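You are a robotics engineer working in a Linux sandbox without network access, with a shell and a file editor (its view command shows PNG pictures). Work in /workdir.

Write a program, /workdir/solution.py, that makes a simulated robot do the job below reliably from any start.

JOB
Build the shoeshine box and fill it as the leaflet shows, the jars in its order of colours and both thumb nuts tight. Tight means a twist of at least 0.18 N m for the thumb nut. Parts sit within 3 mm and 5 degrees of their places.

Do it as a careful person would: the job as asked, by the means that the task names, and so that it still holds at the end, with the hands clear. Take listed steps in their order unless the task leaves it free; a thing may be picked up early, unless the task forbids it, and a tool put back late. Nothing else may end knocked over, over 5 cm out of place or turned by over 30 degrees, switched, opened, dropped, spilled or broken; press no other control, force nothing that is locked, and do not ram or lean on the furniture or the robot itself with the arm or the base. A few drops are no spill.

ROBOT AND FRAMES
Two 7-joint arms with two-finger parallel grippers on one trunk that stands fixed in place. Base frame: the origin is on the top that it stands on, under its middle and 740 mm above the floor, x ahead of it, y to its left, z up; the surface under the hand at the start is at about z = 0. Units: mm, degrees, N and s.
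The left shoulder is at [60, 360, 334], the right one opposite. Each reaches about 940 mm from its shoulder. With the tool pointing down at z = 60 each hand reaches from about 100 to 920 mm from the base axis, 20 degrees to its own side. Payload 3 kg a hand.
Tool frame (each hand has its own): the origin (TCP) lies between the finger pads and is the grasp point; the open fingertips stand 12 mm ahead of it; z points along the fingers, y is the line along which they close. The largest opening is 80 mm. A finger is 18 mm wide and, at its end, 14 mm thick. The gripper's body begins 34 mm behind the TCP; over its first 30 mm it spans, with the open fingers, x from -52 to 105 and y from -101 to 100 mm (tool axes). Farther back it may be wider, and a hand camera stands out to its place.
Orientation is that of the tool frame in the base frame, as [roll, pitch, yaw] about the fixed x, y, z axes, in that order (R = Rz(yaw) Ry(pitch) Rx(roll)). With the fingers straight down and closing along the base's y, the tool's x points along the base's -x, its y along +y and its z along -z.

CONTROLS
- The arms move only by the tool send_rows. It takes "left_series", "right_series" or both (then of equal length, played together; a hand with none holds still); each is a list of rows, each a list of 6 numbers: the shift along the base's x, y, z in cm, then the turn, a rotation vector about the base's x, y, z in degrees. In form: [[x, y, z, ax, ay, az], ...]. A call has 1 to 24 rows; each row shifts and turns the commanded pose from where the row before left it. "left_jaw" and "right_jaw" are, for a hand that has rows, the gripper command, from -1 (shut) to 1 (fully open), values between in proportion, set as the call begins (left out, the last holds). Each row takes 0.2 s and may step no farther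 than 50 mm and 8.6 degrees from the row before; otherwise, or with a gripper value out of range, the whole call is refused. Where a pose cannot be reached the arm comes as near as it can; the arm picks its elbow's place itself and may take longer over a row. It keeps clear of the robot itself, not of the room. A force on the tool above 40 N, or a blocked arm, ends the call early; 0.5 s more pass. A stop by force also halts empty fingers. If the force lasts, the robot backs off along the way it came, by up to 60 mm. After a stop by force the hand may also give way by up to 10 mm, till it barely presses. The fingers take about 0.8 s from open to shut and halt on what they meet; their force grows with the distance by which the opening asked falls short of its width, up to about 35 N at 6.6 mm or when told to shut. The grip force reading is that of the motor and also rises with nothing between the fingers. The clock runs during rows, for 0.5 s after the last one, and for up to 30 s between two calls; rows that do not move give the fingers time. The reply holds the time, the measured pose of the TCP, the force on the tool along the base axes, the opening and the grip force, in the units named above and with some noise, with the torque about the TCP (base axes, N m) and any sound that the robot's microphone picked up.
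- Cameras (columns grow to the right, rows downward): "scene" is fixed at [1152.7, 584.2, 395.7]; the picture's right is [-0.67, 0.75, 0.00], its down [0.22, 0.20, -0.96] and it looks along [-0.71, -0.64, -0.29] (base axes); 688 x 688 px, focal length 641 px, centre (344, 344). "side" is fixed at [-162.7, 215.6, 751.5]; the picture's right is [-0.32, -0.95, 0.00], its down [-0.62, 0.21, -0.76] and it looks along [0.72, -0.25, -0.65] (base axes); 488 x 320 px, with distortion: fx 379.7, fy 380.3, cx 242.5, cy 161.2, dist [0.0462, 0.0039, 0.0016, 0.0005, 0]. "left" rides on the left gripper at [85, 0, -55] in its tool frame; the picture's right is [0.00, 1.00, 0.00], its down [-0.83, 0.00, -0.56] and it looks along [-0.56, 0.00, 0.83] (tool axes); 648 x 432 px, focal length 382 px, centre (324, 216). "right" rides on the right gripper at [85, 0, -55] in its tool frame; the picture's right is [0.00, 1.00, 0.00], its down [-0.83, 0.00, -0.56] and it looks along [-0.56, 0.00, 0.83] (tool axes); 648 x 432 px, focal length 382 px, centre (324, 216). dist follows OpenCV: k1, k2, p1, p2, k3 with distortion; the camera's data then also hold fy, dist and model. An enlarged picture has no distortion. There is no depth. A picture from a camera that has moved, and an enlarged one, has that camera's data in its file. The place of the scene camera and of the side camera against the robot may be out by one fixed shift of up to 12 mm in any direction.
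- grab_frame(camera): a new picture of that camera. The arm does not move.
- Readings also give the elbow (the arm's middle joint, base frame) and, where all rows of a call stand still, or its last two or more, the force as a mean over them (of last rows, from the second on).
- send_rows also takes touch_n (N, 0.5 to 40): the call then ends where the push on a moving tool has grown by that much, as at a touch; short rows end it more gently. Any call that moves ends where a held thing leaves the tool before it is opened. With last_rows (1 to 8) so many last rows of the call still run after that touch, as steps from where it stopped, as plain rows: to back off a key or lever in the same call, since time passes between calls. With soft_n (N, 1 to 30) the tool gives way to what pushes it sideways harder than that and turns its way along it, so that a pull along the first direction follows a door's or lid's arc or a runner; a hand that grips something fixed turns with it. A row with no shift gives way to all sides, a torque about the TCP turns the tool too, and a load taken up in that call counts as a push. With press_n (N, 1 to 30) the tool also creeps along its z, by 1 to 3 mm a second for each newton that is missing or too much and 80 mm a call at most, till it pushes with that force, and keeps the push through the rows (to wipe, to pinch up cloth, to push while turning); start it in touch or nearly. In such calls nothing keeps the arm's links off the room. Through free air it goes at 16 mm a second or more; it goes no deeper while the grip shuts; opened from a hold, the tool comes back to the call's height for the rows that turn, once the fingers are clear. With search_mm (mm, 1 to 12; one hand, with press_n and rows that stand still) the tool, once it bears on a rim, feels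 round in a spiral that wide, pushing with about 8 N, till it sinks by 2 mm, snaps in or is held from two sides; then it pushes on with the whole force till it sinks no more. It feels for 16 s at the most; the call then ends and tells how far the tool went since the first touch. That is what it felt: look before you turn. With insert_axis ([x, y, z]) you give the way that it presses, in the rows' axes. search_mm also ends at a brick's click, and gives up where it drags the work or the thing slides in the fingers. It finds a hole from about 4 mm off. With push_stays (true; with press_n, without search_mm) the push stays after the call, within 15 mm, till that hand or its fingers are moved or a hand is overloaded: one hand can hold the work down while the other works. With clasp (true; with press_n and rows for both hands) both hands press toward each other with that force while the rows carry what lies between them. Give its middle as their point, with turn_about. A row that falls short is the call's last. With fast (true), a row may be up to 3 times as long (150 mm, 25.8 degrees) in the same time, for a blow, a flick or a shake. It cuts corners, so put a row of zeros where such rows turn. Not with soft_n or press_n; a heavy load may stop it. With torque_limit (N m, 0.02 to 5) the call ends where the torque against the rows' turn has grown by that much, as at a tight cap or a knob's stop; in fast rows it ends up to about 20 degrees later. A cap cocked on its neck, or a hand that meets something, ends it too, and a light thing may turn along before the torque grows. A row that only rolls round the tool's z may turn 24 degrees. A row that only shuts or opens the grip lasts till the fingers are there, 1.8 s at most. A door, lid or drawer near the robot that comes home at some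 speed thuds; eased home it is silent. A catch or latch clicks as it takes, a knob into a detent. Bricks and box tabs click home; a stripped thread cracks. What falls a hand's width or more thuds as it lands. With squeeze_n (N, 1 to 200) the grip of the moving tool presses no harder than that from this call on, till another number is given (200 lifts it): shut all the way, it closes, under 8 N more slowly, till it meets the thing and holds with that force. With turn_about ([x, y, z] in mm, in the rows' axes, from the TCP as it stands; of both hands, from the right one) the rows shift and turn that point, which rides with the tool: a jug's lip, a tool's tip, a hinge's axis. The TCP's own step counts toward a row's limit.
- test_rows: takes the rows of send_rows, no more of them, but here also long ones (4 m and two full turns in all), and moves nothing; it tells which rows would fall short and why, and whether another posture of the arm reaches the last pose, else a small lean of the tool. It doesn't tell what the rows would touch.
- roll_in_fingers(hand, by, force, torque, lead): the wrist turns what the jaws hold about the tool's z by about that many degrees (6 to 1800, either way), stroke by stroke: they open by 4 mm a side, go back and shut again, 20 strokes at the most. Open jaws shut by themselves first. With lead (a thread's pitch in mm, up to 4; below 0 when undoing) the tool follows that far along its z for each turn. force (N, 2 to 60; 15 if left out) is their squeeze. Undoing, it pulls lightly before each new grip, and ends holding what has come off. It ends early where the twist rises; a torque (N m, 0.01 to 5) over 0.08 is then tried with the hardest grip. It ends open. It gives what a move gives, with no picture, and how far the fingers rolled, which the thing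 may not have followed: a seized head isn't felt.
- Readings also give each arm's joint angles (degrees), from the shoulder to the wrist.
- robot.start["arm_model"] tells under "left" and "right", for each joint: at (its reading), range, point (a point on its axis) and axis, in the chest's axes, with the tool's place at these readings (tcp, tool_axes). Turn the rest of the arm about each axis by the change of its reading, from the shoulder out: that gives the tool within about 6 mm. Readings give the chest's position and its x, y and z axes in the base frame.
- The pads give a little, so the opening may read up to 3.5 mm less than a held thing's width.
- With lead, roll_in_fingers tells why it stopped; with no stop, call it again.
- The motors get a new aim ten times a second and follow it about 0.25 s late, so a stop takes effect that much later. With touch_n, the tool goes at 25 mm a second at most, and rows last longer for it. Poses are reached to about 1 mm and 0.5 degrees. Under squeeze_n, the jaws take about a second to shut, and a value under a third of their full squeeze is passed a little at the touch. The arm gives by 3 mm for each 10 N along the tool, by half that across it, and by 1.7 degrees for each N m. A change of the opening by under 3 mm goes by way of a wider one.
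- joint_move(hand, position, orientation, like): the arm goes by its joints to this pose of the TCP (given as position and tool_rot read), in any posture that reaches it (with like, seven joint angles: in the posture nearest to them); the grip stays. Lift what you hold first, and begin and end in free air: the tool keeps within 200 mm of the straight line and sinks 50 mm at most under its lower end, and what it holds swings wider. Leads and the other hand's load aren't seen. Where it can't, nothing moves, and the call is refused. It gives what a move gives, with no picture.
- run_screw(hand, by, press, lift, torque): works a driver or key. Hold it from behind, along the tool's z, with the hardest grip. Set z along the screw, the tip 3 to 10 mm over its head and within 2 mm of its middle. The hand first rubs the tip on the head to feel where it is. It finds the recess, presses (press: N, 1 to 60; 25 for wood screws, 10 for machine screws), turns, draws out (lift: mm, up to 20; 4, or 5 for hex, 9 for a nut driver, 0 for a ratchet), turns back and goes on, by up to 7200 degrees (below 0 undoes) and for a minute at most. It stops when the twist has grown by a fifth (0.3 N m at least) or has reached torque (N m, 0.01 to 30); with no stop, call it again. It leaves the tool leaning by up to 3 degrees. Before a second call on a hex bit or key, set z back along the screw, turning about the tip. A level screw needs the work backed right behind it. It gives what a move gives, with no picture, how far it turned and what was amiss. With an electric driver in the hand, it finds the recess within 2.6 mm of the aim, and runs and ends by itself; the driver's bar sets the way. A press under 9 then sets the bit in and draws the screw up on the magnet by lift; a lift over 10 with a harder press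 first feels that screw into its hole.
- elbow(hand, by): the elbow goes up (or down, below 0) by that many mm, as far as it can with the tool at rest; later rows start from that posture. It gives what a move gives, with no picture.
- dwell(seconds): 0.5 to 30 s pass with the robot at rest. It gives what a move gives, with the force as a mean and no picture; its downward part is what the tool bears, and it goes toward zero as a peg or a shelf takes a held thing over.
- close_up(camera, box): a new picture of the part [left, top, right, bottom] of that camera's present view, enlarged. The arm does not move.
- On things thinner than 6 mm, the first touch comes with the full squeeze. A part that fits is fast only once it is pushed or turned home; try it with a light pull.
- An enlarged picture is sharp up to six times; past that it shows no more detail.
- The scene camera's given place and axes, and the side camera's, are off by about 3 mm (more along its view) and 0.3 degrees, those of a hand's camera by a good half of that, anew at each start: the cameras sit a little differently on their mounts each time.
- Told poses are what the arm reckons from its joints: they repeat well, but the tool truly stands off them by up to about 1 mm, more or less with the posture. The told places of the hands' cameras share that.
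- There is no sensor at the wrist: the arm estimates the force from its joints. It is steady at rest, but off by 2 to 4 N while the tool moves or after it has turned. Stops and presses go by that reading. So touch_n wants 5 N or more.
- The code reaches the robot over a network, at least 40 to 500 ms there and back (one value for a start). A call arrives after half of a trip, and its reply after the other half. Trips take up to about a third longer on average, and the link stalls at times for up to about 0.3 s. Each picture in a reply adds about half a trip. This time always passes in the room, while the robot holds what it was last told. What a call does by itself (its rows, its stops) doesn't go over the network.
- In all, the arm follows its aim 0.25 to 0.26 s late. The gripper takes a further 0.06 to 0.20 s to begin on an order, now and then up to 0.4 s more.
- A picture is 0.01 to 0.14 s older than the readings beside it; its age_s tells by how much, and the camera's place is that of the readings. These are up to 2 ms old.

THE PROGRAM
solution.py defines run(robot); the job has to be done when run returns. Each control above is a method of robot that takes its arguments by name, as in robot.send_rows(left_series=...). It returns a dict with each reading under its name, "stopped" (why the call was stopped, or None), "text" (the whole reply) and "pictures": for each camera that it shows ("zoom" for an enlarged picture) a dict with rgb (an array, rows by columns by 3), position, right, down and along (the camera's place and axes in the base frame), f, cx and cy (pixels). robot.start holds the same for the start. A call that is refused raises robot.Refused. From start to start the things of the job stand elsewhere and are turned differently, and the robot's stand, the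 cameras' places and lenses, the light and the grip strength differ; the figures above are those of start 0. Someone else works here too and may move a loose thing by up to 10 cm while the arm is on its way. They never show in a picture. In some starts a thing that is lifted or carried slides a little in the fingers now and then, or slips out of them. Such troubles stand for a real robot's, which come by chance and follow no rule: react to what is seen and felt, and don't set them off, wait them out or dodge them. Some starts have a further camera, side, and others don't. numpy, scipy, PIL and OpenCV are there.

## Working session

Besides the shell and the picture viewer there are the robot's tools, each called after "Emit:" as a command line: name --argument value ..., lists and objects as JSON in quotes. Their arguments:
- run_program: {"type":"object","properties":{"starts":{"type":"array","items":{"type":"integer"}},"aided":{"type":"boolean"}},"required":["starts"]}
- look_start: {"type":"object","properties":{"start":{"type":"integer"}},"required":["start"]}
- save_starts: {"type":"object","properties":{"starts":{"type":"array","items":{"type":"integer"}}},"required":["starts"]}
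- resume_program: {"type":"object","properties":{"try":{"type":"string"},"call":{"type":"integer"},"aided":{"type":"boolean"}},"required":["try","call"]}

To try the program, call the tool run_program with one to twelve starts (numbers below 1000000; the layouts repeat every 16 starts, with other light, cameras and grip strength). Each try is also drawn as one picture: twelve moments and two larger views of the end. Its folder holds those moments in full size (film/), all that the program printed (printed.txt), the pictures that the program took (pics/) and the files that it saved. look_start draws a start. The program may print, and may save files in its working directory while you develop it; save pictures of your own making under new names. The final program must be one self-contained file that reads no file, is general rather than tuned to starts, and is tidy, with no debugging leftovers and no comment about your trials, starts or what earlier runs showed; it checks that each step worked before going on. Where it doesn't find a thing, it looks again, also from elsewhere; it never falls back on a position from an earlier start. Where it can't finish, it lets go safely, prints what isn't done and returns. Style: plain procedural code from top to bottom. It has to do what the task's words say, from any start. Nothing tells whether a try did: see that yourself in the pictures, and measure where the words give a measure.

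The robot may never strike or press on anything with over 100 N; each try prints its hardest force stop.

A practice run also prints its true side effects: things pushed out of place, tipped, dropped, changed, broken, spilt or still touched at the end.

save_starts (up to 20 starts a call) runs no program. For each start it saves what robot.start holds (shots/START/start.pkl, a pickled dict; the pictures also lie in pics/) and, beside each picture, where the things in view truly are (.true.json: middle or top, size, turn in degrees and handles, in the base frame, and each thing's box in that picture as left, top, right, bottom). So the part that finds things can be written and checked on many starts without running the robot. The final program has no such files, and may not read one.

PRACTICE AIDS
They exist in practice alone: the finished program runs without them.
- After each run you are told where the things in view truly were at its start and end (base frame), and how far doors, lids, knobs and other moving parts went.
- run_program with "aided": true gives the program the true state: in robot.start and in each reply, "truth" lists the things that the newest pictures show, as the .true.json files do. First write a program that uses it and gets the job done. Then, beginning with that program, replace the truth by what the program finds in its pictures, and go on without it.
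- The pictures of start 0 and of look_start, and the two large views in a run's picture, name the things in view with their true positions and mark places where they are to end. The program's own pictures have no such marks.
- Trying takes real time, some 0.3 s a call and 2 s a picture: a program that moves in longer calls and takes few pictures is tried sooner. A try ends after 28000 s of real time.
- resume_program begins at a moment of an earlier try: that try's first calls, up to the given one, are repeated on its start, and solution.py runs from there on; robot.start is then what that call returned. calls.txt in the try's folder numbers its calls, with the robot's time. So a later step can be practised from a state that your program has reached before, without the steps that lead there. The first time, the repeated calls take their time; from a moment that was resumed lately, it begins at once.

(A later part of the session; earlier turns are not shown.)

```bash
cd /workdir/dev; cat p5_job.py
```

```text
# ---------------------------------------------------------------- the kit

def grips(width, wide, loose, z, xs=(0,), ys=(0,), yaws=(0,), tilts=(0,), slants=(0,)):
    """Poses of the tool on a part, best first, with the openings that hold it, take it and let it go.

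    With a slant the hand comes leaning to one side, and the part rocks into line as the fingers shut.
    """
    return [{"pose": shift(x, y, z) @ pointing_down(yaw, tilt), "width": width, "wide": wide, "loose": loose,
             "approach": shift(x, y, z) @ turn(x=slant) @ pointing_down(yaw, tilt)}
            for slant, x, y, yaw, tilt in product(slants, xs, ys, yaws, tilts)]


def handling(rest, turns, entry=0, stop=0, span=0, choices=()):
    """What handling a kind of part needs.

    rest: its height as laid out; turns: how many turns about its upright leave it the same;
    entry, stop: how far above its seat it enters its place and is let go; span: how far out its fitting ends lie.
    """
    return {"rest": rest, "turns": [turn(z=360 * k / turns) for k in range(turns)], "grips": choices,
            "entry": entry, "stop": stop, "ends": lattice((-span, span), (0,), (0,))}


KINDS = {
    "frame": handling(0, 2),
    "leaflet": handling(2, 1),
    "jar holder": handling(9, 2, 10, 0, 104, grips(56, 68, 64, 15, [28]) + grips(24, 38, 32, 16, [34, -34], yaws=[90])),
    "brush holder": handling(9, 2, 10, 0, 104, grips(56, 67, 59, 18, [33]) + grips(7, 22, 14, 18, [20], [24.5, -24.5])),
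    "jar": handling(9, 24, 16, 0, 0, grips(45, 60, 52, 33, tilts=[0, 20])),
    "dauber": handling(9, 24, 16, 0, 0, grips(24.6, 42, 36, 84)),
    "brush": handling(9, 2, 16, 0, 55, grips(40, 56, 47, 32.5, [0, 20, -20], tilts=[15, 0, 30], slants=[0, 12, -12])),
    "end panel": handling(9, 2, 56, 0, 70, grips(6, 24, 14, 104, [-20], tilts=[25])),
    "side panel": handling(9, 2, 56, 10, 124, grips(6, 24, 9.5, 40, [48], tilts=[20])),
    "top bar": handling(17, 2, 26, 0, 112, grips(44, 58, 58, 9, [20, -20, 55, -55], tilts=[20])),
    "nut": handling(9, 12, 14, 7, 0, grips(26, 38, 38, 14.5, yaws=[15])),
    "footrest": handling(12, 1, 10.5, 0, 35, grips(36, 52, 52, 27, [-18], yaws=[0, 180])),
}
# Where each hand looks first, and for what: name, kind and paint.
LOOKOUTS = [
    ("left", 510, 230, [("jar holder", "jar holder", "wood"), ("brush holder", "brush holder", "wood"),
                        ("black jar", "jar", "black"), ("red jar", "jar", "red"), ("blue jar", "jar", "blue"),
                        ("brush", "brush", "pale wood"),
                        ("first dauber", "dauber", "bristle"), ("second dauber", "dauber", "bristle")]),
    ("left", 350, 60, [("leaflet", "leaflet", "paper")]),
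    ("right", 480, -110, [("frame", "frame", "wood")]),
    ("right", 510, -410, [("top bar", "top bar", "wood"), ("footrest", "footrest", "iron"),
                          ("first nut", "nut", "brass"), ("second nut", "nut", "brass"),
                          ("first side panel", "side panel", "dark wood"),
                          ("second side panel", "side panel", "dark wood"),
                          ("first end panel", "end panel", "dark wood"),
                          ("second end panel", "end panel", "dark wood")]),
]
COLOURS = ("black", "red", "blue")
PLAN_DISCS = carry(turn(x=LEAFLET_SLOPE), lattice((99.5, 126.5, 153.5), (31,), (0,)))

# How far things may be off when they are fitted: three shifts and three turns.
AFAR = (4, 4, 3, 0.3, 0.3, 3)
LYING = (4, 4, 0.6, 0.3, 0.3, 3)
LEANING = (3, 3, 3, 1.5, 1.5, 2)
HELD = (2, 0.5, 2, 0.5, 3, 0.7)
SEATED = (1.5, 1.5, 1.5, 0.7, 0.7, 0.7)
FRAME = (1.2, 1.2, 0.5, 0.1, 0.1, 0.3)
SCENE = (1, 1, 1, 0.04, 0.04, 0.04)
FOUND = 0.35    # the least likeness from afar
SEEN = 0.4      # from near by
FAINT = 0.27    # and between the fingers


def steps_for(colours):
    """The leaflet's steps: each part's name and its place on the frame."""
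    return [("jar holder", shift(0, -36, 14)), ("brush holder", shift(0, 36, 14)),
            *[(colour + " jar", shift(x, -36, 14)) for colour, x in zip(colours, (-68, 0, 68))],
            ("brush", shift(0, 36, 14)), ("first dauber", shift(-85, 36, 14)), ("second dauber", shift(85, 36, 14)),
            ("first end panel", shift(129, 0, 14) @ turn(z=90)), ("second end panel", shift(-129, 0, 14) @ turn(z=90)),
            ("first side panel", shift(0, 75, 14)), ("second side panel", shift(0, -75, 14)),
            ("top bar", shift(0, 0, 136)),
            ("first nut", shift(112, 0, 148)), ("second nut", shift(-112, 0, 148)),
            ("footrest", shift(0, 0, 137.5))]


def kind_of(name):
    return KINDS[things[name]["kind"]]


# ---------------------------------------------------------------- finding things

def search(views, name, x, y, reach):
    """Looks for a thing around a place in the views and tells whether it is there."""
    radius = min(length(shape_of(name)["corners"][:, :2]).max(), 120)
    yaws = np.arange(0, 360 / len(kind_of(name)["turns"]), np.degrees(5 / radius))
    poses = [shift(x, y, kind_of(name)["rest"]) @ turn(z=yaw) for yaw in yaws]
    offsets = lattice(np.arange(-reach, reach, 4), np.arange(-reach, reach, 4), (0,))
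    score = settle_on_best(views, name, scan(views, name, poses, offsets, 2, 6), AFAR, 6)
    things[name]["pose"] = at_height(levelled(pose_of(name)), kind_of(name)["rest"])
    return score > FOUND


def free_hand(y):
    """The hand that is best placed to work there, and holds nothing."""
    def cost(hand):
        load = sum(thing["on"] == hand for thing in things.values())
        return 1e4 * load + abs(y + 80 - PARKED[hand][1, 3]) + 280 * is_parked(hand)
    return min(HANDS, key=cost)


def locate(robot, name):
    """Looks for a thing where it was last, then around there, then over the rest of the table."""
    attach(name, None)
    last = pose_of(name)
    places = [last[:2, 3] + step for step in ((0, 0), (0, 130), (0, -130))] + [lookout[1:3] for lookout in LOOKOUTS]
    for x, y in np.clip(places, (340, -420), (640, 400)):
        hand = free_hand(y)
        park(robot, other_hand(hand))
        if search(look_over(robot, hand, x, y, 420), name, x, y, 180):
            spins = [pose_of(name) @ spin for spin in kind_of(name)["turns"]]
            things[name]["pose"] = min(spins, key=lambda pose: length(difference(last, pose)[3:]))
            return True
        things[name]["pose"] = last
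    return False


def read_colours(robot):
    """The order of the jars' colours in the leaflet's plan, or None."""
    x, y, _ = carry(pose_of("leaflet"), PLAN_DISCS[1])
    for distance in (340, 420):
        park(robot, other_hand(free_hand(y)))
        views = look_over(robot, free_hand(y), x + 70, y, distance)
        if settle_on_best(views, "leaflet", [pose_of("leaflet")], AFAR, 6) > SEEN:
            for view in views:
                discs = colours_at(view, project(view, carry(pose_of("leaflet"), PLAN_DISCS))[0][None])[0]
                redness = (discs[:, 0] - discs[:, 2]) / discs.sum(axis=1)
                if np.diff(np.sort(redness)).min() > 0.08:
                    return [("blue", "black", "red")[rank] for rank in np.argsort(np.argsort(redness))]
        locate(robot, "leaflet")
    return None


def calibrate_scene(robot):
    """Finds the scene camera's true place from the things that the hands have found."""
    parts = [name for name in things if not things[name]["on"]]
    view = zoom(robot, "scene", np.vstack([carry(pose_of(name), shape_of(name)["corners"]) for name in parts]))
    results = []
    for guess in lattice((-9, 0, 9), (-9, 0, 9), (0,)):
        mounts["scene"] = shift(*guess)
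        fit([view], {"scene": (8, 8, 8, 0.3, 0.3, 0.3)}, 9)
        results.append((sum(support(view, name)[0] for name in parts), mounts["scene"]))
    mounts["scene"] = max(results, key=lambda result: result[0])[1]


def survey(robot):
    """Finds everything of the job. Returns what is missing, if anything is."""
    for hand, x, y, wanted in LOOKOUTS:
        park(robot, other_hand(hand))
        views = look_over(robot, hand, x, y, 450)
        if np.allclose(mounts[hand], np.eye(4)):
            calibrate_mount(robot, hand)
        for name, kind, paint in wanted:
            things[name] = {"kind": kind, "paint": paint, "on": None, "pose": shift(x, y)}
            if not search(views, name, x, y, 220):
                things[name]["pose"] = shift(x - 40, y)
                if not locate(robot, name):
                    return name
    if pose_of("frame")[:3, 0] @ pose_of("leaflet")[:3, 0] < 0:
        things["frame"]["pose"] = pose_of("frame") @ turn(z=180)
    calibrate_scene(robot)
    return None


# ---------------------------------------------------------------- taking a part

def ease(hand, name, tool, width, obstacles):
    """How well the hand can work on a part at this pose: by the room around it and the turn of its wrist."""
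    points = hand_model(width)["skin"]
    fingers, body = carry(tool, points[points[:, 2] > -33]), carry(tool, points[points[:, 2] <= -33])
    room = gap(obstacles, body, 14)
    pinch = min(distance_to(other, fingers).min() for other in things if other != name and things[other]["on"] != hand)
    twist = abs(difference(pointing_down(WRIST_MIDDLE[hand]), tool)[5])
    return room + 5 * min(room - 6, 0) + 5 * min(pinch + 1, 0) - twist / 30 - max(twist - 110, 0)


def plan_grip(hand, name, target, blocked):
    """The grip, and which of the part's like turns to take where it lies and where it goes.

    Poses of the tool at which it was blocked before are shunned.
    """
    kind, obstacles = kind_of(name), surroundings(hand, but=name)
    plans = []
    for rank, grip in enumerate(kind["grips"]):
        tools = [pose_of(name) @ spin @ grip["approach"] for spin in kind["turns"]]
        here = [ease(hand, name, tool, grip["wide"] + 6, obstacles)
                - sum(max(30 - length(difference(tool, other)) / 2, 0) for other in blocked) for tool in tools]
        there = [ease(hand, name, shift(z=kind["stop"]) @ target @ spin @ grip["pose"], grip["loose"], obstacles)
                 for spin in kind["turns"]]
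        plans.append((max(here) + max(there) - 3 * rank ** 0.4, grip,
                      kind["turns"][np.argmax(here)], kind["turns"][np.argmax(there)]))
    return max(plans, key=lambda plan: plan[0])[1:]


def levelled(pose):
    return shift(*pose[:3, 3]) @ turn(z=heading(pose))


def holds(hand, name):
    width = things[name]["grip"]["width"]
    return abs(opening(hand) - width) < 3 + 0.15 * width


def take(robot, hand, name, blocked):
    """Measures the part from two sides, grips it and lifts it. Tells whether that worked."""
    grip = things[name]["grip"]
    cross_over(robot, hand, shift(z=130) @ pose_of(name) @ grip["approach"] @ shift(y=40), **jaw(hand, grip["wide"]))
    views = [snap(robot, hand)]
    travel(robot, hand, shift(z=45) @ pose_of(name) @ grip["approach"])
    views.append(snap(robot, hand))
    guesses = [shift(*guess) @ pose_of(name) for guess in lattice((0, -5, 5), (0, -5, 5), (0,))]
    if settle_on_best(views, name, guesses, LYING if lean(pose_of(name)) < 1.5 else LEANING, 6) < SEEN:
        return False
    goal = pose_of(name) @ grip["approach"]
    move(robot, hand, [shift(z=25) @ goal, goal], 5, touch_n=10)
    if tool_pose(hand)[2, 3] > goal[2, 3] + 4:
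        blocked.append(goal)
    elif settle_on_best([snap(robot, hand)], name, [pose_of(name)], LYING, 4) > FAINT:
        trim(robot, hand, goal, lattice((-30, 30), (0,), (0,)), 1.2)
        set_jaws(robot, hand, 0)
        if holds(hand, name):
            things[name].update(on=hand, pose=inverse(grip["pose"]))
            lift(robot, hand, 30, 8)
            if holds(hand, name):
                return True
    let_go(robot, hand, name, None)
    return False


def let_go(robot, hand, name, carrier):
    set_jaws(robot, hand, max(things[name]["grip"]["loose"], opening(hand)))
    attach(name, carrier)
    lift(robot, hand, 45, 15)


# ---------------------------------------------------------------- putting a part in its place

def frame_support(view):
    """The share of the edges of the frame and the parts on it that the view bears out, and their length."""
    scores, extents = np.array([support(view, name) for name in things if "frame" in (name, things[name]["on"])]).T
    return (scores @ extents + 30) / (extents.sum() + 30), extents.sum()


def measure(robot, hand, name, guesses, spread):
    """Measures a part against the frame with the hand's camera and the scene camera.

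    Returns its likeness, or None if the frame isn't where it was.
    """
    corners = np.vstack([carry(pose_of(thing), shape_of(thing)["corners"]) for thing in ("frame", name)])
    views = [snap(robot, hand), zoom(robot, "scene", corners)]
    fit(views[1:], {"frame": (2, 2, 0.1, 0.05, 0.05, 0.5)}, 6)
    if frame_support(views[1])[0] < SEEN:
        return None
    both = {"frame": FRAME, "scene": SCENE} if frame_support(views[0])[1] > 350 else {}
    if both:
        things["frame"]["pose"] = at_height(levelled(pose_of("frame")), 0.5 * pose_of("frame")[2, 3])
        fit(views, both, 4)
    settle_on_best(views, name, guesses, spread, 5)
    fit(views, {name: spread, **both}, 2)
    return likeness(views, name)


def held_spread(name):
    """HELD, which is in the tool's axes, in the axes of the part."""
    return np.sqrt(np.reshape(HELD, (2, 3)) ** 2 @ things[name]["pose"][:3, :3] ** 2).ravel()


def slid_poses(hand, name):
    """How a part may have slid and turned between the pads, beginning with how it was last seen there."""
    gripped = inverse(things[name]["grip"]["pose"])
    across, _, along, _, swing, _ = difference(np.eye(4), things[name]["pose"] @ inverse(gripped))
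    return [shift(z=z) @ tool_pose(hand) @ shift(across + x, 0, along) @ turn(y=swing + angle) @ gripped
            for z, x, angle in product((0, -6, -12, -18), (0, -5, 5), (0, -6, 6))]


def lower(robot, hand, depth, sway=0.0):
    """Goes down till it touches; with a sway, slowly and feeling round."""
    count = int(depth / (0.5 if sway else 2.5)) + 1
    phases = np.linspace(0, 2 * np.pi * np.ceil(count / 6), count + 1)
    sways = sway * np.sin(np.linspace(0, np.pi, count + 1)).clip(0, 0.5) * 2
    way = np.zeros((count + 1, 6))
    way[:, [0, 1, 5]] = sways[:, None] * np.column_stack([np.cos(phases), np.sin(phases), 0.6 * np.sin(1.5 * phases)])
    way[:, 2] = np.linspace(0, -depth, count + 1)
    return send(robot, hand, np.diff(way, axis=0), touch_n=10)


def put(robot, hand, name, place):
    """Carries the held part to its place and lowers it in. Tells whether it went in."""
    entry, stop, ends = (kind_of(name)[key] for key in ("entry", "stop", "ends"))
    inside, tries = stop if entry < 20 else entry - 8, 0

    def goal(height):
        return shift(z=height) @ pose_of("frame") @ place @ inverse(things[name]["pose"])

    def heights():
        return carry(inverse(pose_of("frame") @ place) @ pose_of(name), ends)[:, 2]

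    cross_over(robot, hand, goal(entry + 20))
    for _ in range(14):
        score = measure(robot, hand, name, slid_poses(hand, name), held_spread(name)) if holds(hand, name) else 0
        if score is None and locate(robot, "frame"):
            park(robot, other_hand(hand))
            cross_over(robot, hand, goal(entry + 20))
        elif not score or not holds(hand, name):
            return False
        elif tries and heights().max() < inside + 3.5:
            for sway in (0, 0.6, 1.2):
                if heights().mean() > stop + 1.5 + sway:
                    lower(robot, hand, heights().mean() - stop + 2, sway)
            return True
        elif length(difference(tool_pose(hand), goal(entry + 6))) > 5:
            move(robot, hand, [goal(max(heights().mean(), entry + 8)), goal(entry + 6)], 12)
        else:
            move(robot, hand, [goal(entry + 2)])
            trim(robot, hand, goal(entry + 2), carry(things[name]["pose"], ends), 0.7)
            lower(robot, hand, heights().mean() - inside + 2, min(0.8 * tries, 1.6))
            tries += 1
    return False


def tighten(robot, hand):
    """Runs the held nut down its rod and tells whether it came to the twist asked for."""
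    wrist = readings[hand + "_joint angles"][6]
    for _ in range(6):
        stopped = note(robot.roll_in_fingers(hand=hand, by=1800, lead=1.25, torque=0.27))["stopped"]
        if stopped:
            break
    lift(robot, hand, 30, 15)
    send(robot, hand, [(0, 0, 0, 0, 0, (readings[hand + "_joint angles"][6] - wrist) / 24)] * 24)
    return "twist" in (stopped or "")


def sits(name, place):
    """Whether a part on the frame is at its place."""
    pose = inverse(place) @ things[name]["pose"]
    middle = shape_of(name)["corners"].mean(axis=0)
    return length(carry(pose, middle) - middle) < 3 and carry(pose, kind_of(name)["ends"])[:, 2].max() < 4.5 > lean(pose)


def install(robot, name, place):
    """Brings a part to its place, over again if it is gone, slips or sits badly. Tells whether it is there."""
    blocked = []
    for _ in range(5):
        hand = free_hand(pose_of(name)[1, 3])
        park(robot, other_hand(hand))
        grip, here, there = plan_grip(hand, name, pose_of("frame") @ place, blocked)
        things[name].update(grip=grip, pose=things[name]["pose"] @ here)
        score = 0
        if take(robot, hand, name, blocked):
            if put(robot, hand, name, place @ there):
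                attach(name, "frame")
                fast = things[name]["kind"] != "nut" or tighten(robot, hand)
                let_go(robot, hand, name, "frame")
                for aside in (45, -90):
                    cross_over(robot, hand, tool_pose(hand) @ shift(y=aside))
                    score = measure(robot, hand, name, [pose_of("frame") @ place @ there, pose_of(name)], SEATED) or 0
                    if score > SEEN and sits(name, place @ there) and fast:
                        return True
            elif holds(hand, name):
                return False
        if score < SEEN and not locate(robot, name):
            return False
    return False


def begin(robot):
    for store in (things, mounts, readings):
        store.clear()
    note(robot.start)
    mounts.update({camera: np.eye(4) for camera in (*HANDS, "scene")})
    things.update({hand + " hand": {"kind": "hand", "on": hand, "pose": np.eye(4)} for hand in HANDS})


def run(robot):
    begin(robot)
    missing = survey(robot)
    colours = None if missing else read_colours(robot)
    print(missing, colours)
    for name, place in steps_for(colours):
        if not install(robot, name, place):
            print("Not done:", name)
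            break
    for hand in HANDS:
        park(robot, hand)
```

```bash
cd /workdir/dev; cat p1_shapes.py p1b_models.py p2_fit.py
```

```text
"""Builds the shoeshine box and fills it as its leaflet shows.

Every part is found and measured by fitting a wire model of it to the edges in
the cameras' pictures. Poses are 4 x 4 matrices; units are mm, degrees and N.
"""
from functools import lru_cache
from itertools import product

import cv2
import numpy as np
from scipy.spatial import ConvexHull, cKDTree
from scipy.spatial.transform import Rotation

HANDS = ("left", "right")


# ---------------------------------------------------------------- poses

def shift(x=0.0, y=0.0, z=0.0):
    pose = np.eye(4)
    pose[:3, 3] = x, y, z
    return pose


def turn(x=0.0, y=0.0, z=0.0):
    pose = np.eye(4)
    pose[:3, :3] = Rotation.from_rotvec([x, y, z], degrees=True).as_matrix()
    return pose


def inverse(pose):
    return np.linalg.inv(pose)


def carry(pose, points):
    points = np.asarray(points, float)
    return (points.reshape(-1, 3) @ pose[:3, :3].T + pose[:3, 3]).reshape(points.shape)


def difference(start, end):
    """The shift and the rotation vector that lead from one pose to another."""
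    spin = Rotation.from_matrix(end[:3, :3] @ start[:3, :3].T).as_rotvec(degrees=True)
    return np.concatenate([end[:3, 3] - start[:3, 3], spin])


def length(vector):
    return np.linalg.norm(vector, axis=-1)


def heading(pose):
    return np.degrees(np.arctan2(pose[1, 0], pose[0, 0]))


def lean(pose):
    return np.degrees(np.arccos(np.clip(pose[2, 2], -1, 1)))


# ---------------------------------------------------------------- wire models
# A piece is (lines, tubes, solids): straight edges, upright cylinders whose
# outline depends on the view, and the corners of convex bodies that hide things.

def loop(outline, z):
    corners = [(x, y, z) for x, y in outline]
    return list(zip(corners, corners[1:] + corners[:1])), [], []


def circle(x, y, radius, sides=32):
    angles = np.arange(sides) * 2 * np.pi / sides
    return [(x + radius * np.cos(a), y + radius * np.sin(a)) for a in angles]


def rectangle(x0, x1, y0, y1):
    return [(x0, y0), (x1, y0), (x1, y1), (x0, y1)]


def bulk(outline, z0, z1):
    return [], [], [[(x, y, z) for x, y in outline for z in (z0, z1)]]


def prism(outline, z0, z1):
    uprights = [((x, y, z0), (x, y, z1)) for x, y in outline]
    return loop(outline, z0)[0] + loop(outline, z1)[0] + uprights, [], bulk(outline, z0, z1)[2]


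def tube(x, y, radius, z0, z1):
    return [], [(x, y, radius, z0, z1)], bulk(circle(x, y, radius, 20), z0, z1)[2]


def board(outlines):
    """An upright board with a bevel round its top and its foot; outlines are (half length, half width, height)."""
    rings = [np.add(outlines[0], (-1, -1, -1)), *outlines, np.add(outlines[-1], (-1, -1, 1))]
    corners = np.array([[(*corner, z) for corner in rectangle(-x, x, -y, y)] for x, y, z in rings])
    lines = [line for k in (0, 1, -2, -1) for line in zip(corners[k], np.roll(corners[k], 1, axis=0))]
    return lines + list(zip(corners[1:-2].reshape(-1, 3), corners[2:-1].reshape(-1, 3))), [], [corners.reshape(-1, 3)]


def stood_up(piece, angle):
    lines, _, solids = piece
    return list(carry(turn(x=angle), lines)), [], [carry(turn(x=angle), s) for s in solids]


def skin(corners):
    """Points some 3 mm apart on the faces of a convex body."""
    points = []
    for a, b, c in corners[ConvexHull(corners).simplices]:
        u, v = np.meshgrid(*(np.linspace(0, 1, int(length(side) / 3) + 2) for side in (b - a, c - a)))
        inside = u + v <= 1
        points.append(a + np.outer(u[inside], b - a) + np.outer(v[inside], c - a))
    points = np.vstack(points)
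    return points[np.unique((points // 3) @ [1, 1e3, 1e6], return_index=True)[1]]


def sample(lines):
    """Points under 1 mm apart on straight lines, with their directions and the lengths that they stand for."""
    starts, ends = np.array(lines, float).reshape(-1, 2, 3).transpose(1, 0, 2)
    sizes = length(ends - starts)
    counts = (sizes / 0.83).astype(int) + 1
    line = np.repeat(np.arange(len(sizes)), counts)
    shares = (np.cumsum(counts)[line] - np.arange(len(line)) - 0.5) / counts[line]
    runs = (ends - starts)[line]
    return ends[line] - shares[:, None] * runs, runs / sizes[line, None], (sizes / counts)[line]


def model(pieces, rounded=None):
    """Joins pieces; rounded is a convex body without edges that shows only its outline."""
    solids = [np.array(solid, float) for piece in pieces for solid in piece[2]]
    return {"edges": sample([line for piece in pieces for line in piece[0]]),
            "tubes": [t for piece in pieces for t in piece[1]], "rounded": rounded,
            "solids": [np.unique(ConvexHull(s).equations.round(4), axis=0) for s in solids],
            "corners": np.vstack(solids), "skin": np.vstack([skin(solid) for solid in solids])}


def frame_model():
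    post = [(0, 0), (22, 0), (22, 7.55), (15, 7.55), (15, 14.35), (22, 14.35),
            (22, 22), (14.35, 22), (14.35, 15), (7.55, 15), (7.55, 22), (0, 22)]
    blocks = [(0, 22, 0, 7.55), (0, 7.55, 0, 22), (0, 15, 0, 15), (14.35, 22, 14.35, 22)]
    pieces = [board([(140, 86, 1), (140, 86, 13)])]
    for sx in (-1, 1):
        pieces += [tube(sx * 112, 0, 3, 14, 160), loop(circle(sx * 112, 0, 3), 147)]
        for sy in (-1, 1):
            outlines = [[(sx * (140 - x), sy * (86 - y)) for x, y in outline]
                        for outline in [post] + [rectangle(*block) for block in blocks]]
            pieces += [tube(sx * 104, sy * 36, 3, 14, 22), (prism(outlines[0], 14, 70)[0], [], [])]
            pieces += [bulk(outline, 14, 70) for outline in outlines[1:]]
    return model(pieces)


def plate_model(half_length, half_width, height, holes, pockets=()):
    outlines = [circle(x, 0, radius) for x, radius in holes] + list(pockets)
    return model([prism(rectangle(-half_length, half_length, -half_width, half_width), 0, height)]
                 + [loop(outline, height) for outline in outlines])


def brush_model():
    angles = np.radians([90 * quarter + a for quarter in range(4) for a in np.linspace(0.01, 89.99, 6)])
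    ways = np.column_stack([np.cos(angles), np.sin(angles)])
    middles = np.sign(ways) * (48.4, 6)
    back = np.array([(x, y, z) for z, radius in ((22, 13), (23, 14), (34, 14), (37, 13.5), (39.2, 12), (40, 10))
                     for x, y in middles + radius * ways])
    return model([([], [], [back]), bulk(middles + 10 * ways, 0, 22)], back)


def dauber_model():
    tuft = np.array([(x, y, z) for radius, z in ((10.3, 86.3), (11.5, 101.5)) for x, y in circle(0, 0, radius, 24)])
    return model([tube(0, 0, 5.8, 0, 78), loop(circle(0, 0, 5.8), 0.3), tube(0, 0, 12.4, 78, 86),
                  loop(circle(0, 0, 12.4), 78), loop(circle(0, 0, 12.4), 86), ([], [], [tuft])], tuft)


def footrest_model():
    half = [(-72, 0), (-66, 15), (-57, 20), (-48, 21), (-18, 16.2), (30, 27.7), (54, 24), (66, 13.5)]
    sole = half + [(72, 0)] + [(x, -y) for x, y in half[:0:-1]]
    ribs = [(-62.3, 14), (-53.7, 17), (-45, 17), (-36.3, 15.5), (3.9, 17.7), (12.9, 19.8),
            (21.9, 22), (30.9, 23.8), (39.9, 22.7), (48.9, 21.3), (57.9, 17.3)]
    pieces = [loop(sole, 31.25), loop(sole, 23.2)]
    pieces += [loop(rectangle(x - 1.25, x + 1.25, -y, y), 32) for x, y in ribs]
    for side in (-1, 1):
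        pieces += [bulk([(x, y) for x, y in sole if side * (x + 18) >= 0], 23.2, 31.25),
                   tube(35 * side, 0, 8.5, 10.5, 24), tube(35 * side, 0, 3.8, 0, 10.5)]
    return model(pieces)


@lru_cache(maxsize=64)
def hand_model(width):
    pieces = [bulk(rectangle(-21, 21, -101, 101), -100, -34), bulk(rectangle(-53, -29, -18, 18), -80, -43),
              bulk(rectangle(70, 110, -13, 13), -80, -48), bulk(circle(0, 0, 50, 12), -220, -100)]
    edges = [[(8.7, 9.5, -5.5), (8.7, 9.5, 10)], [(8.7, 14.47, -5.5), (8.7, 14.3, 10)],
             [(8.7, 1, 10.05), (8.7, 9, 10.05)], [(8.7, 8.07, -5.5), (-8, 8.07, -5.5)],
             [(-8.7, 1, -5.5), (-8.7, 8, -5.5)], [(8.7, 15.86, -5.5), (10.5, 25.1, -22)]]
    pad = bulk(rectangle(-8.7, 8.7, 0, 14.4), -5.5, 11.5)[2][0]
    shank = [(side * x, y, z) for side in (-1, 1) for x, y, z in
             [(8.7, 8.1, -5.5), (8.7, 15.8, -5.5), (10.5, 18, -22), (10.5, 25, -22), (10.5, 18, -34), (10.5, 25, -34)]]
    for side in (-1, 1):
        finger = np.diag([1, side, 1, 1]) @ shift(y=width / 2)
        pieces.append((list(carry(finger, edges)), [], [carry(finger, pad), carry(finger, shank)]))
    return model(pieces)


LEAFLET_SLOPE = 60.5
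MODELS = {
    "frame": frame_model(),
    "jar holder": plate_model(114, 28, 16, [(-104, 3.25), (-68, 23.3), (0, 23.3), (68, 23.3), (104, 3.25)]),
    "brush holder": plate_model(114, 28, 16, [(-104, 3.25), (-85, 6.25), (85, 6.25), (104, 3.25)],
                                [rectangle(-63.5, 63.5, -21, 21)]),
    "top bar": plate_model(136, 22, 12, [(-112, 3.3), (-35, 4), (35, 4), (112, 3.3)]),
    "side panel": model([board([(124, 3, 1), (124, 3, 49)])]),
    "end panel": model([board([(70.5, 3, 1), (70.5, 3, 60), (24.5, 3, 121)])]),
    "jar": model([tube(0, 0, 22.7, 0, 32), tube(0, 0, 22.5, 33, 47.4), loop(circle(0, 0, 22.5, 48), 47.4),
                  loop(circle(0, 0, 22.7, 48), 8.6), loop(circle(0, 0, 22.7, 48), 27)]),
    "dauber": dauber_model(),
    "brush": brush_model(),
    "nut": model([prism(circle(0, 0, 13.45, 12), 5, 14), loop(circle(0, 0, 3), 14), tube(0, 0, 7, 0, 5)]),
    "footrest": footrest_model(),
    "leaflet": model([stood_up(piece, LEAFLET_SLOPE) for piece in (
        (loop(rectangle(-211, 211, 0, 299), 0)[0], [], bulk(rectangle(-211, 211, 0, 299), -3, 0)[2]),
        loop(rectangle(71, 182, 13.5, 81.5), 0))]),
}


# ---------------------------------------------------------------- what is known

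things = {}     # name: its kind, what it is on (a hand, "frame" or None) and its pose on that
mounts = {}     # camera: how it truly sits, against its told place
readings = {}   # the newest readings of the robot


def tool_pose(hand):
    pose = shift(*readings[hand + "_position"])
    pose[:3, :3] = Rotation.from_euler("xyz", readings[hand + "_tool_rot"], degrees=True).as_matrix()
    return pose


def opening(hand):
    return readings[hand + "_gripper_width"]


def carrier_pose(carrier, view=None):
    if carrier in HANDS:
        return view["tools"][carrier] if view else tool_pose(carrier)
    return things[carrier]["pose"] if carrier else np.eye(4)


def pose_of(name, view=None):
    """A thing's pose in the base frame, now or when the view was taken."""
    return carrier_pose(things[name]["on"], view) @ things[name]["pose"]


def shape_of(name, view=None):
    thing = things[name]
    if thing["kind"] == "hand":
        return hand_model(round(view["openings"][thing["on"]] if view else opening(thing["on"])))
    return MODELS[thing["kind"]]


def attach(name, carrier):
    """From now on the thing moves with that carrier."""
    things[name].update(pose=inverse(carrier_pose(carrier)) @ pose_of(name), on=carrier)


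# ---------------------------------------------------------------- pictures

CAMERA_PLACE = np.array([85.0, 0.0, -55.0])
CAMERA_SLANT = 34.2
CAMERA_SEAT = shift(*CAMERA_PLACE) @ turn(y=-CAMERA_SLANT) @ turn(z=90)


def make_view(picture, camera):
    told = shift(*picture["position"])
    told[:3, :3] = Rotation.from_matrix(np.column_stack([picture[k] for k in ("right", "down", "along")])).as_matrix()
    if camera in HANDS:
        told = tool_pose(camera) @ CAMERA_SEAT
    image = cv2.GaussianBlur(np.asarray(picture["rgb"], np.float32), (0, 0), 0.7)
    smooth = cv2.blur(image, (1, 7))
    return {"camera": camera, "image": image, "grain": np.median(length(smooth[:, 2:] - smooth[:, :-2])) / 2,
            "f": picture["f"], "centre": np.array([picture["cx"], picture["cy"]]) - 0.5, "told": told,
            "tools": {hand: tool_pose(hand) for hand in HANDS}, "openings": {hand: opening(hand) for hand in HANDS}}


def eye_pose(view):
    return view["told"] @ mounts[view["camera"]]


def project(view, points):
    """Pixels and depths of points."""
    local = carry(inverse(eye_pose(view)), points)
    depth = np.maximum(local[..., 2], 1e-3)
    return view["centre"] + view["f"] * local[..., :2] / depth[..., None], depth


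def in_picture(view, pixels, margin=3):
    inside = (pixels >= margin) & (pixels < np.array(view["image"].shape[1::-1]) - 1 - margin)
    return inside[..., 0] & inside[..., 1]


def colours_at(view, pixels):
    pixels = pixels.astype(np.float32)
    return cv2.remap(view["image"], pixels[..., 0], pixels[..., 1], cv2.INTER_LINEAR, borderMode=cv2.BORDER_REPLICATE)


def hidden(points, eye, shape, pose, margin):
    """Which points the shape, grown by the margin, hides from the eye."""
    points, eye = carry(inverse(pose), points), carry(inverse(pose), eye)
    result = np.zeros(len(points), bool)
    for planes in shape["solids"]:
        outside = points @ planes[:, :3].T + planes[:, 3] - margin
        slope = (eye - points) @ planes[:, :3].T + 1e-9
        crossing = -outside / slope
        enters = np.where(slope < 0, crossing, 0).max(axis=1).clip(0)
        leaves = np.where(slope > 0, crossing, 1).min(axis=1)
        result |= (enters < leaves) & (leaves < 1)
    return result


def wire(shape, pose, eye):
    """Points, directions and lengths of a shape's edge samples, with its outlines as the eye sees them."""
    lines, local = [], carry(inverse(pose), eye)
    for x, y, radius, z0, z1 in shape["tubes"]:
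        distance = np.hypot(local[0] - x, local[1] - y)
        if distance > radius:
            angles = np.arctan2(local[1] - y, local[0] - x) + np.array([-1, 1]) * np.arccos(radius / distance)
            lines += [[(x + radius * np.cos(a), y + radius * np.sin(a), z) for z in (z0, z1)] for a in angles]
    if shape["rounded"] is not None:
        rays = shape["rounded"] - local
        rays = rays @ np.linalg.svd(rays.mean(axis=0)[None])[2].T
        ring = shape["rounded"][ConvexHull(rays[:, 1:] / rays[:, :1]).vertices]
        lines += zip(ring, np.roll(ring, 1, axis=0))
    points, tangents, spans = map(np.concatenate, zip(shape["edges"], sample(lines)))
    return carry(pose, points), tangents @ pose[:3, :3].T, spans


def covered(view, points, name, by_itself):
    """Which of a thing's points other things hide in the view."""
    pixels = project(view, points)[0]
    result = np.zeros(len(points), bool)
    for other in things:
        shape, pose = shape_of(other, view), pose_of(other, view)
        corners, depth = project(view, carry(pose, shape["corners"]))
        near = np.all((pixels > corners.min(0) - 9) & (pixels < corners.max(0) + 9), axis=1) | (depth.min() < 1)
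        near &= ~result
        if near.any() and (by_itself or other != name):
            margin = -0.12 if other == name else 0.6 if things[other]["kind"] == "hand" else -0.3
            result[near] = hidden(points[near], eye_pose(view)[:3, 3], shape, pose, margin)
    return result


def visible_edges(view, name):
    """A thing's edge samples that the view shows, some five pixels apart; those of a rare direction are worth more."""
    points, tangents, spans = wire(shape_of(name, view), pose_of(name, view), eye_pose(view)[:3, 3])
    pixels, depth = project(view, points)
    along = project(view, points + 0.1 * tangents)[0] - pixels
    run = length(along) * 10 * spans
    index = np.flatnonzero((np.diff(np.cumsum(run) // 5, prepend=0) > 0) & in_picture(view, pixels) & (depth > 20))
    index = index[~covered(view, points[index], name, True)]
    along = along[index] / length(along[index])[:, None]
    scale = view["f"] / depth[index]
    extent = np.maximum(run[index], 5) / scale
    alike = np.square(np.square(np.square(along @ along.T))) @ extent
    return {"points": points[index], "pixels": pixels[index], "along": along, "across": along[:, ::-1] * [1, -1],
            "scale": scale, "extent": extent, "worth": extent * np.sqrt(60 / (alike + 8))}


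def faintest(view, colours):
    """The change of colour a pixel below which grain and shading can pass for an edge."""
    return 0.4 + 2 * view["grain"] + 0.016 * colours.mean(axis=-1)


def edge_candidates(view, edges, reach):
    """Offsets (pixels) and strengths (0 to 1) of the picture's edges across each sample, within reach (mm)."""
    half = int(min(reach * edges["scale"].max(), 70)) + 4
    steps = np.arange(-half, half + 1)
    lines = edges["pixels"][:, None] + steps[:, None] * edges["across"][:, None]
    profile = np.mean([colours_at(view, lines + side * edges["along"][:, None]) for side in (-3, -1.5, 0, 1.5, 3)], 0)
    slope = length(profile[:, 2:] - profile[:, :-2]) / 2
    before, here, after = slope[:, :-2], slope[:, 1:-1], slope[:, 2:]
    offsets = steps[2:-2] + (0.5 * (after - before) / np.maximum(2 * here - before - after, 1e-6)).clip(-0.5, 0.5)
    contrast = here / faintest(view, profile[:, 2:-2])
    rival = cv2.dilate(here, np.ones((1, 9), np.uint8))
    strength = contrast ** 3 / (1 + contrast ** 3) * (here / (rival + 1e-6)) ** 2
    strength *= (here >= before) & (here > after) & in_picture(view, lines[:, 2:-2], 1)
    return offsets, strength


def support(view, name, slack=0.5):
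    """The share of a thing's visible edges that the picture bears out, and their length (mm)."""
    edges = visible_edges(view, name)
    if len(edges["points"]) < 4:
        return 0.0, 0.0
    offsets, strength = edge_candidates(view, edges, 2 * slack)
    width = np.hypot(slack * edges["scale"], 0.8)[:, None]
    found = (strength * np.exp(-0.5 * (offsets / width) ** 2)).max(axis=1)
    return float(np.average(found, weights=edges["worth"])), float(edges["extent"].sum())


# ---------------------------------------------------------------- fitting models to pictures

def edge_equations(view, name, unknowns, reach):
    """How each unknown moves a thing's edge samples across the picture, and what lies there."""
    edges = visible_edges(view, name)
    if len(edges["points"]) < 3:
        return None
    slant = ((edges["pixels"] - view["centre"]) * edges["across"]).sum(axis=1) / view["f"]
    pull = edges["scale"][:, None] * np.column_stack([edges["across"], -slant]) @ eye_pose(view)[:3, :3].T
    rows = np.zeros((len(pull), len(unknowns), 6))
    for column, mover in enumerate(unknowns):
        if mover in (name, things[name]["on"], view["camera"]):
            sign, axes = (1, pose_of(mover, view)) if mover in things else (-1, eye_pose(view))
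            arm, force = carry(inverse(axes), edges["points"]), pull @ axes[:3, :3]
            rows[:, column] = sign * np.hstack([force, np.radians(np.cross(arm, force))])
    offsets, strength = edge_candidates(view, edges, reach)
    return {"rows": rows.reshape(len(pull), -1), "offsets": offsets, "strength": strength,
            "scale": edges["scale"], "share": edges["worth"] / (12 + 15 / edges["scale"])}


def fit(views, spreads, reach):
    """Moves things (and the scene camera) till the wire models lie on the pictures' edges.

    spreads tells for each how far it may be off: three shifts and three turns, in its own axes.
    Returns how unsure each of these still is.
    """
    unknowns = list(spreads)
    names = [name for name, thing in things.items() if name in spreads or thing["on"] in spreads] or list(things)
    stiffness = 1 / np.concatenate([spreads[name] for name in unknowns]) ** 2
    total = np.zeros(len(stiffness))
    for span in (reach, max(reach / 2.5, 1.0), 0.8):
        blocks = [edge_equations(view, name, unknowns, span) for view in views for name in names]
        step = np.zeros(len(total))
        for blur in np.geomspace(span / 2, max(span / 8, 0.15), 10):
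            matrix, vector = np.diag(stiffness), -stiffness * total
            for block in filter(None, blocks):
                width = np.hypot(blur * block["scale"], 0.7)[:, None]
                miss = block["offsets"] - (block["rows"] @ step)[:, None]
                votes = block["strength"] * np.exp(-0.5 * (miss / width) ** 2)
                vote = votes.sum(axis=1) + 1e-9
                weight = vote / (vote + 0.25) * block["share"] / ((0.15 * block["scale"]) ** 2 + 0.35 ** 2)
                matrix += block["rows"].T @ (weight[:, None] * block["rows"])
                vector += block["rows"].T @ (weight * (votes * block["offsets"]).sum(axis=1) / vote)
            step = np.linalg.solve(matrix, vector)
        total += step
        for name, change in zip(unknowns, step.reshape(-1, 6)):
            store, key = (things[name], "pose") if name in things else (mounts, name)
            store[key] = store[key] @ shift(*change[:3]) @ turn(*change[3:])
    return dict(zip(unknowns, np.sqrt(np.diag(np.linalg.inv(matrix))).reshape(-1, 6)))
```

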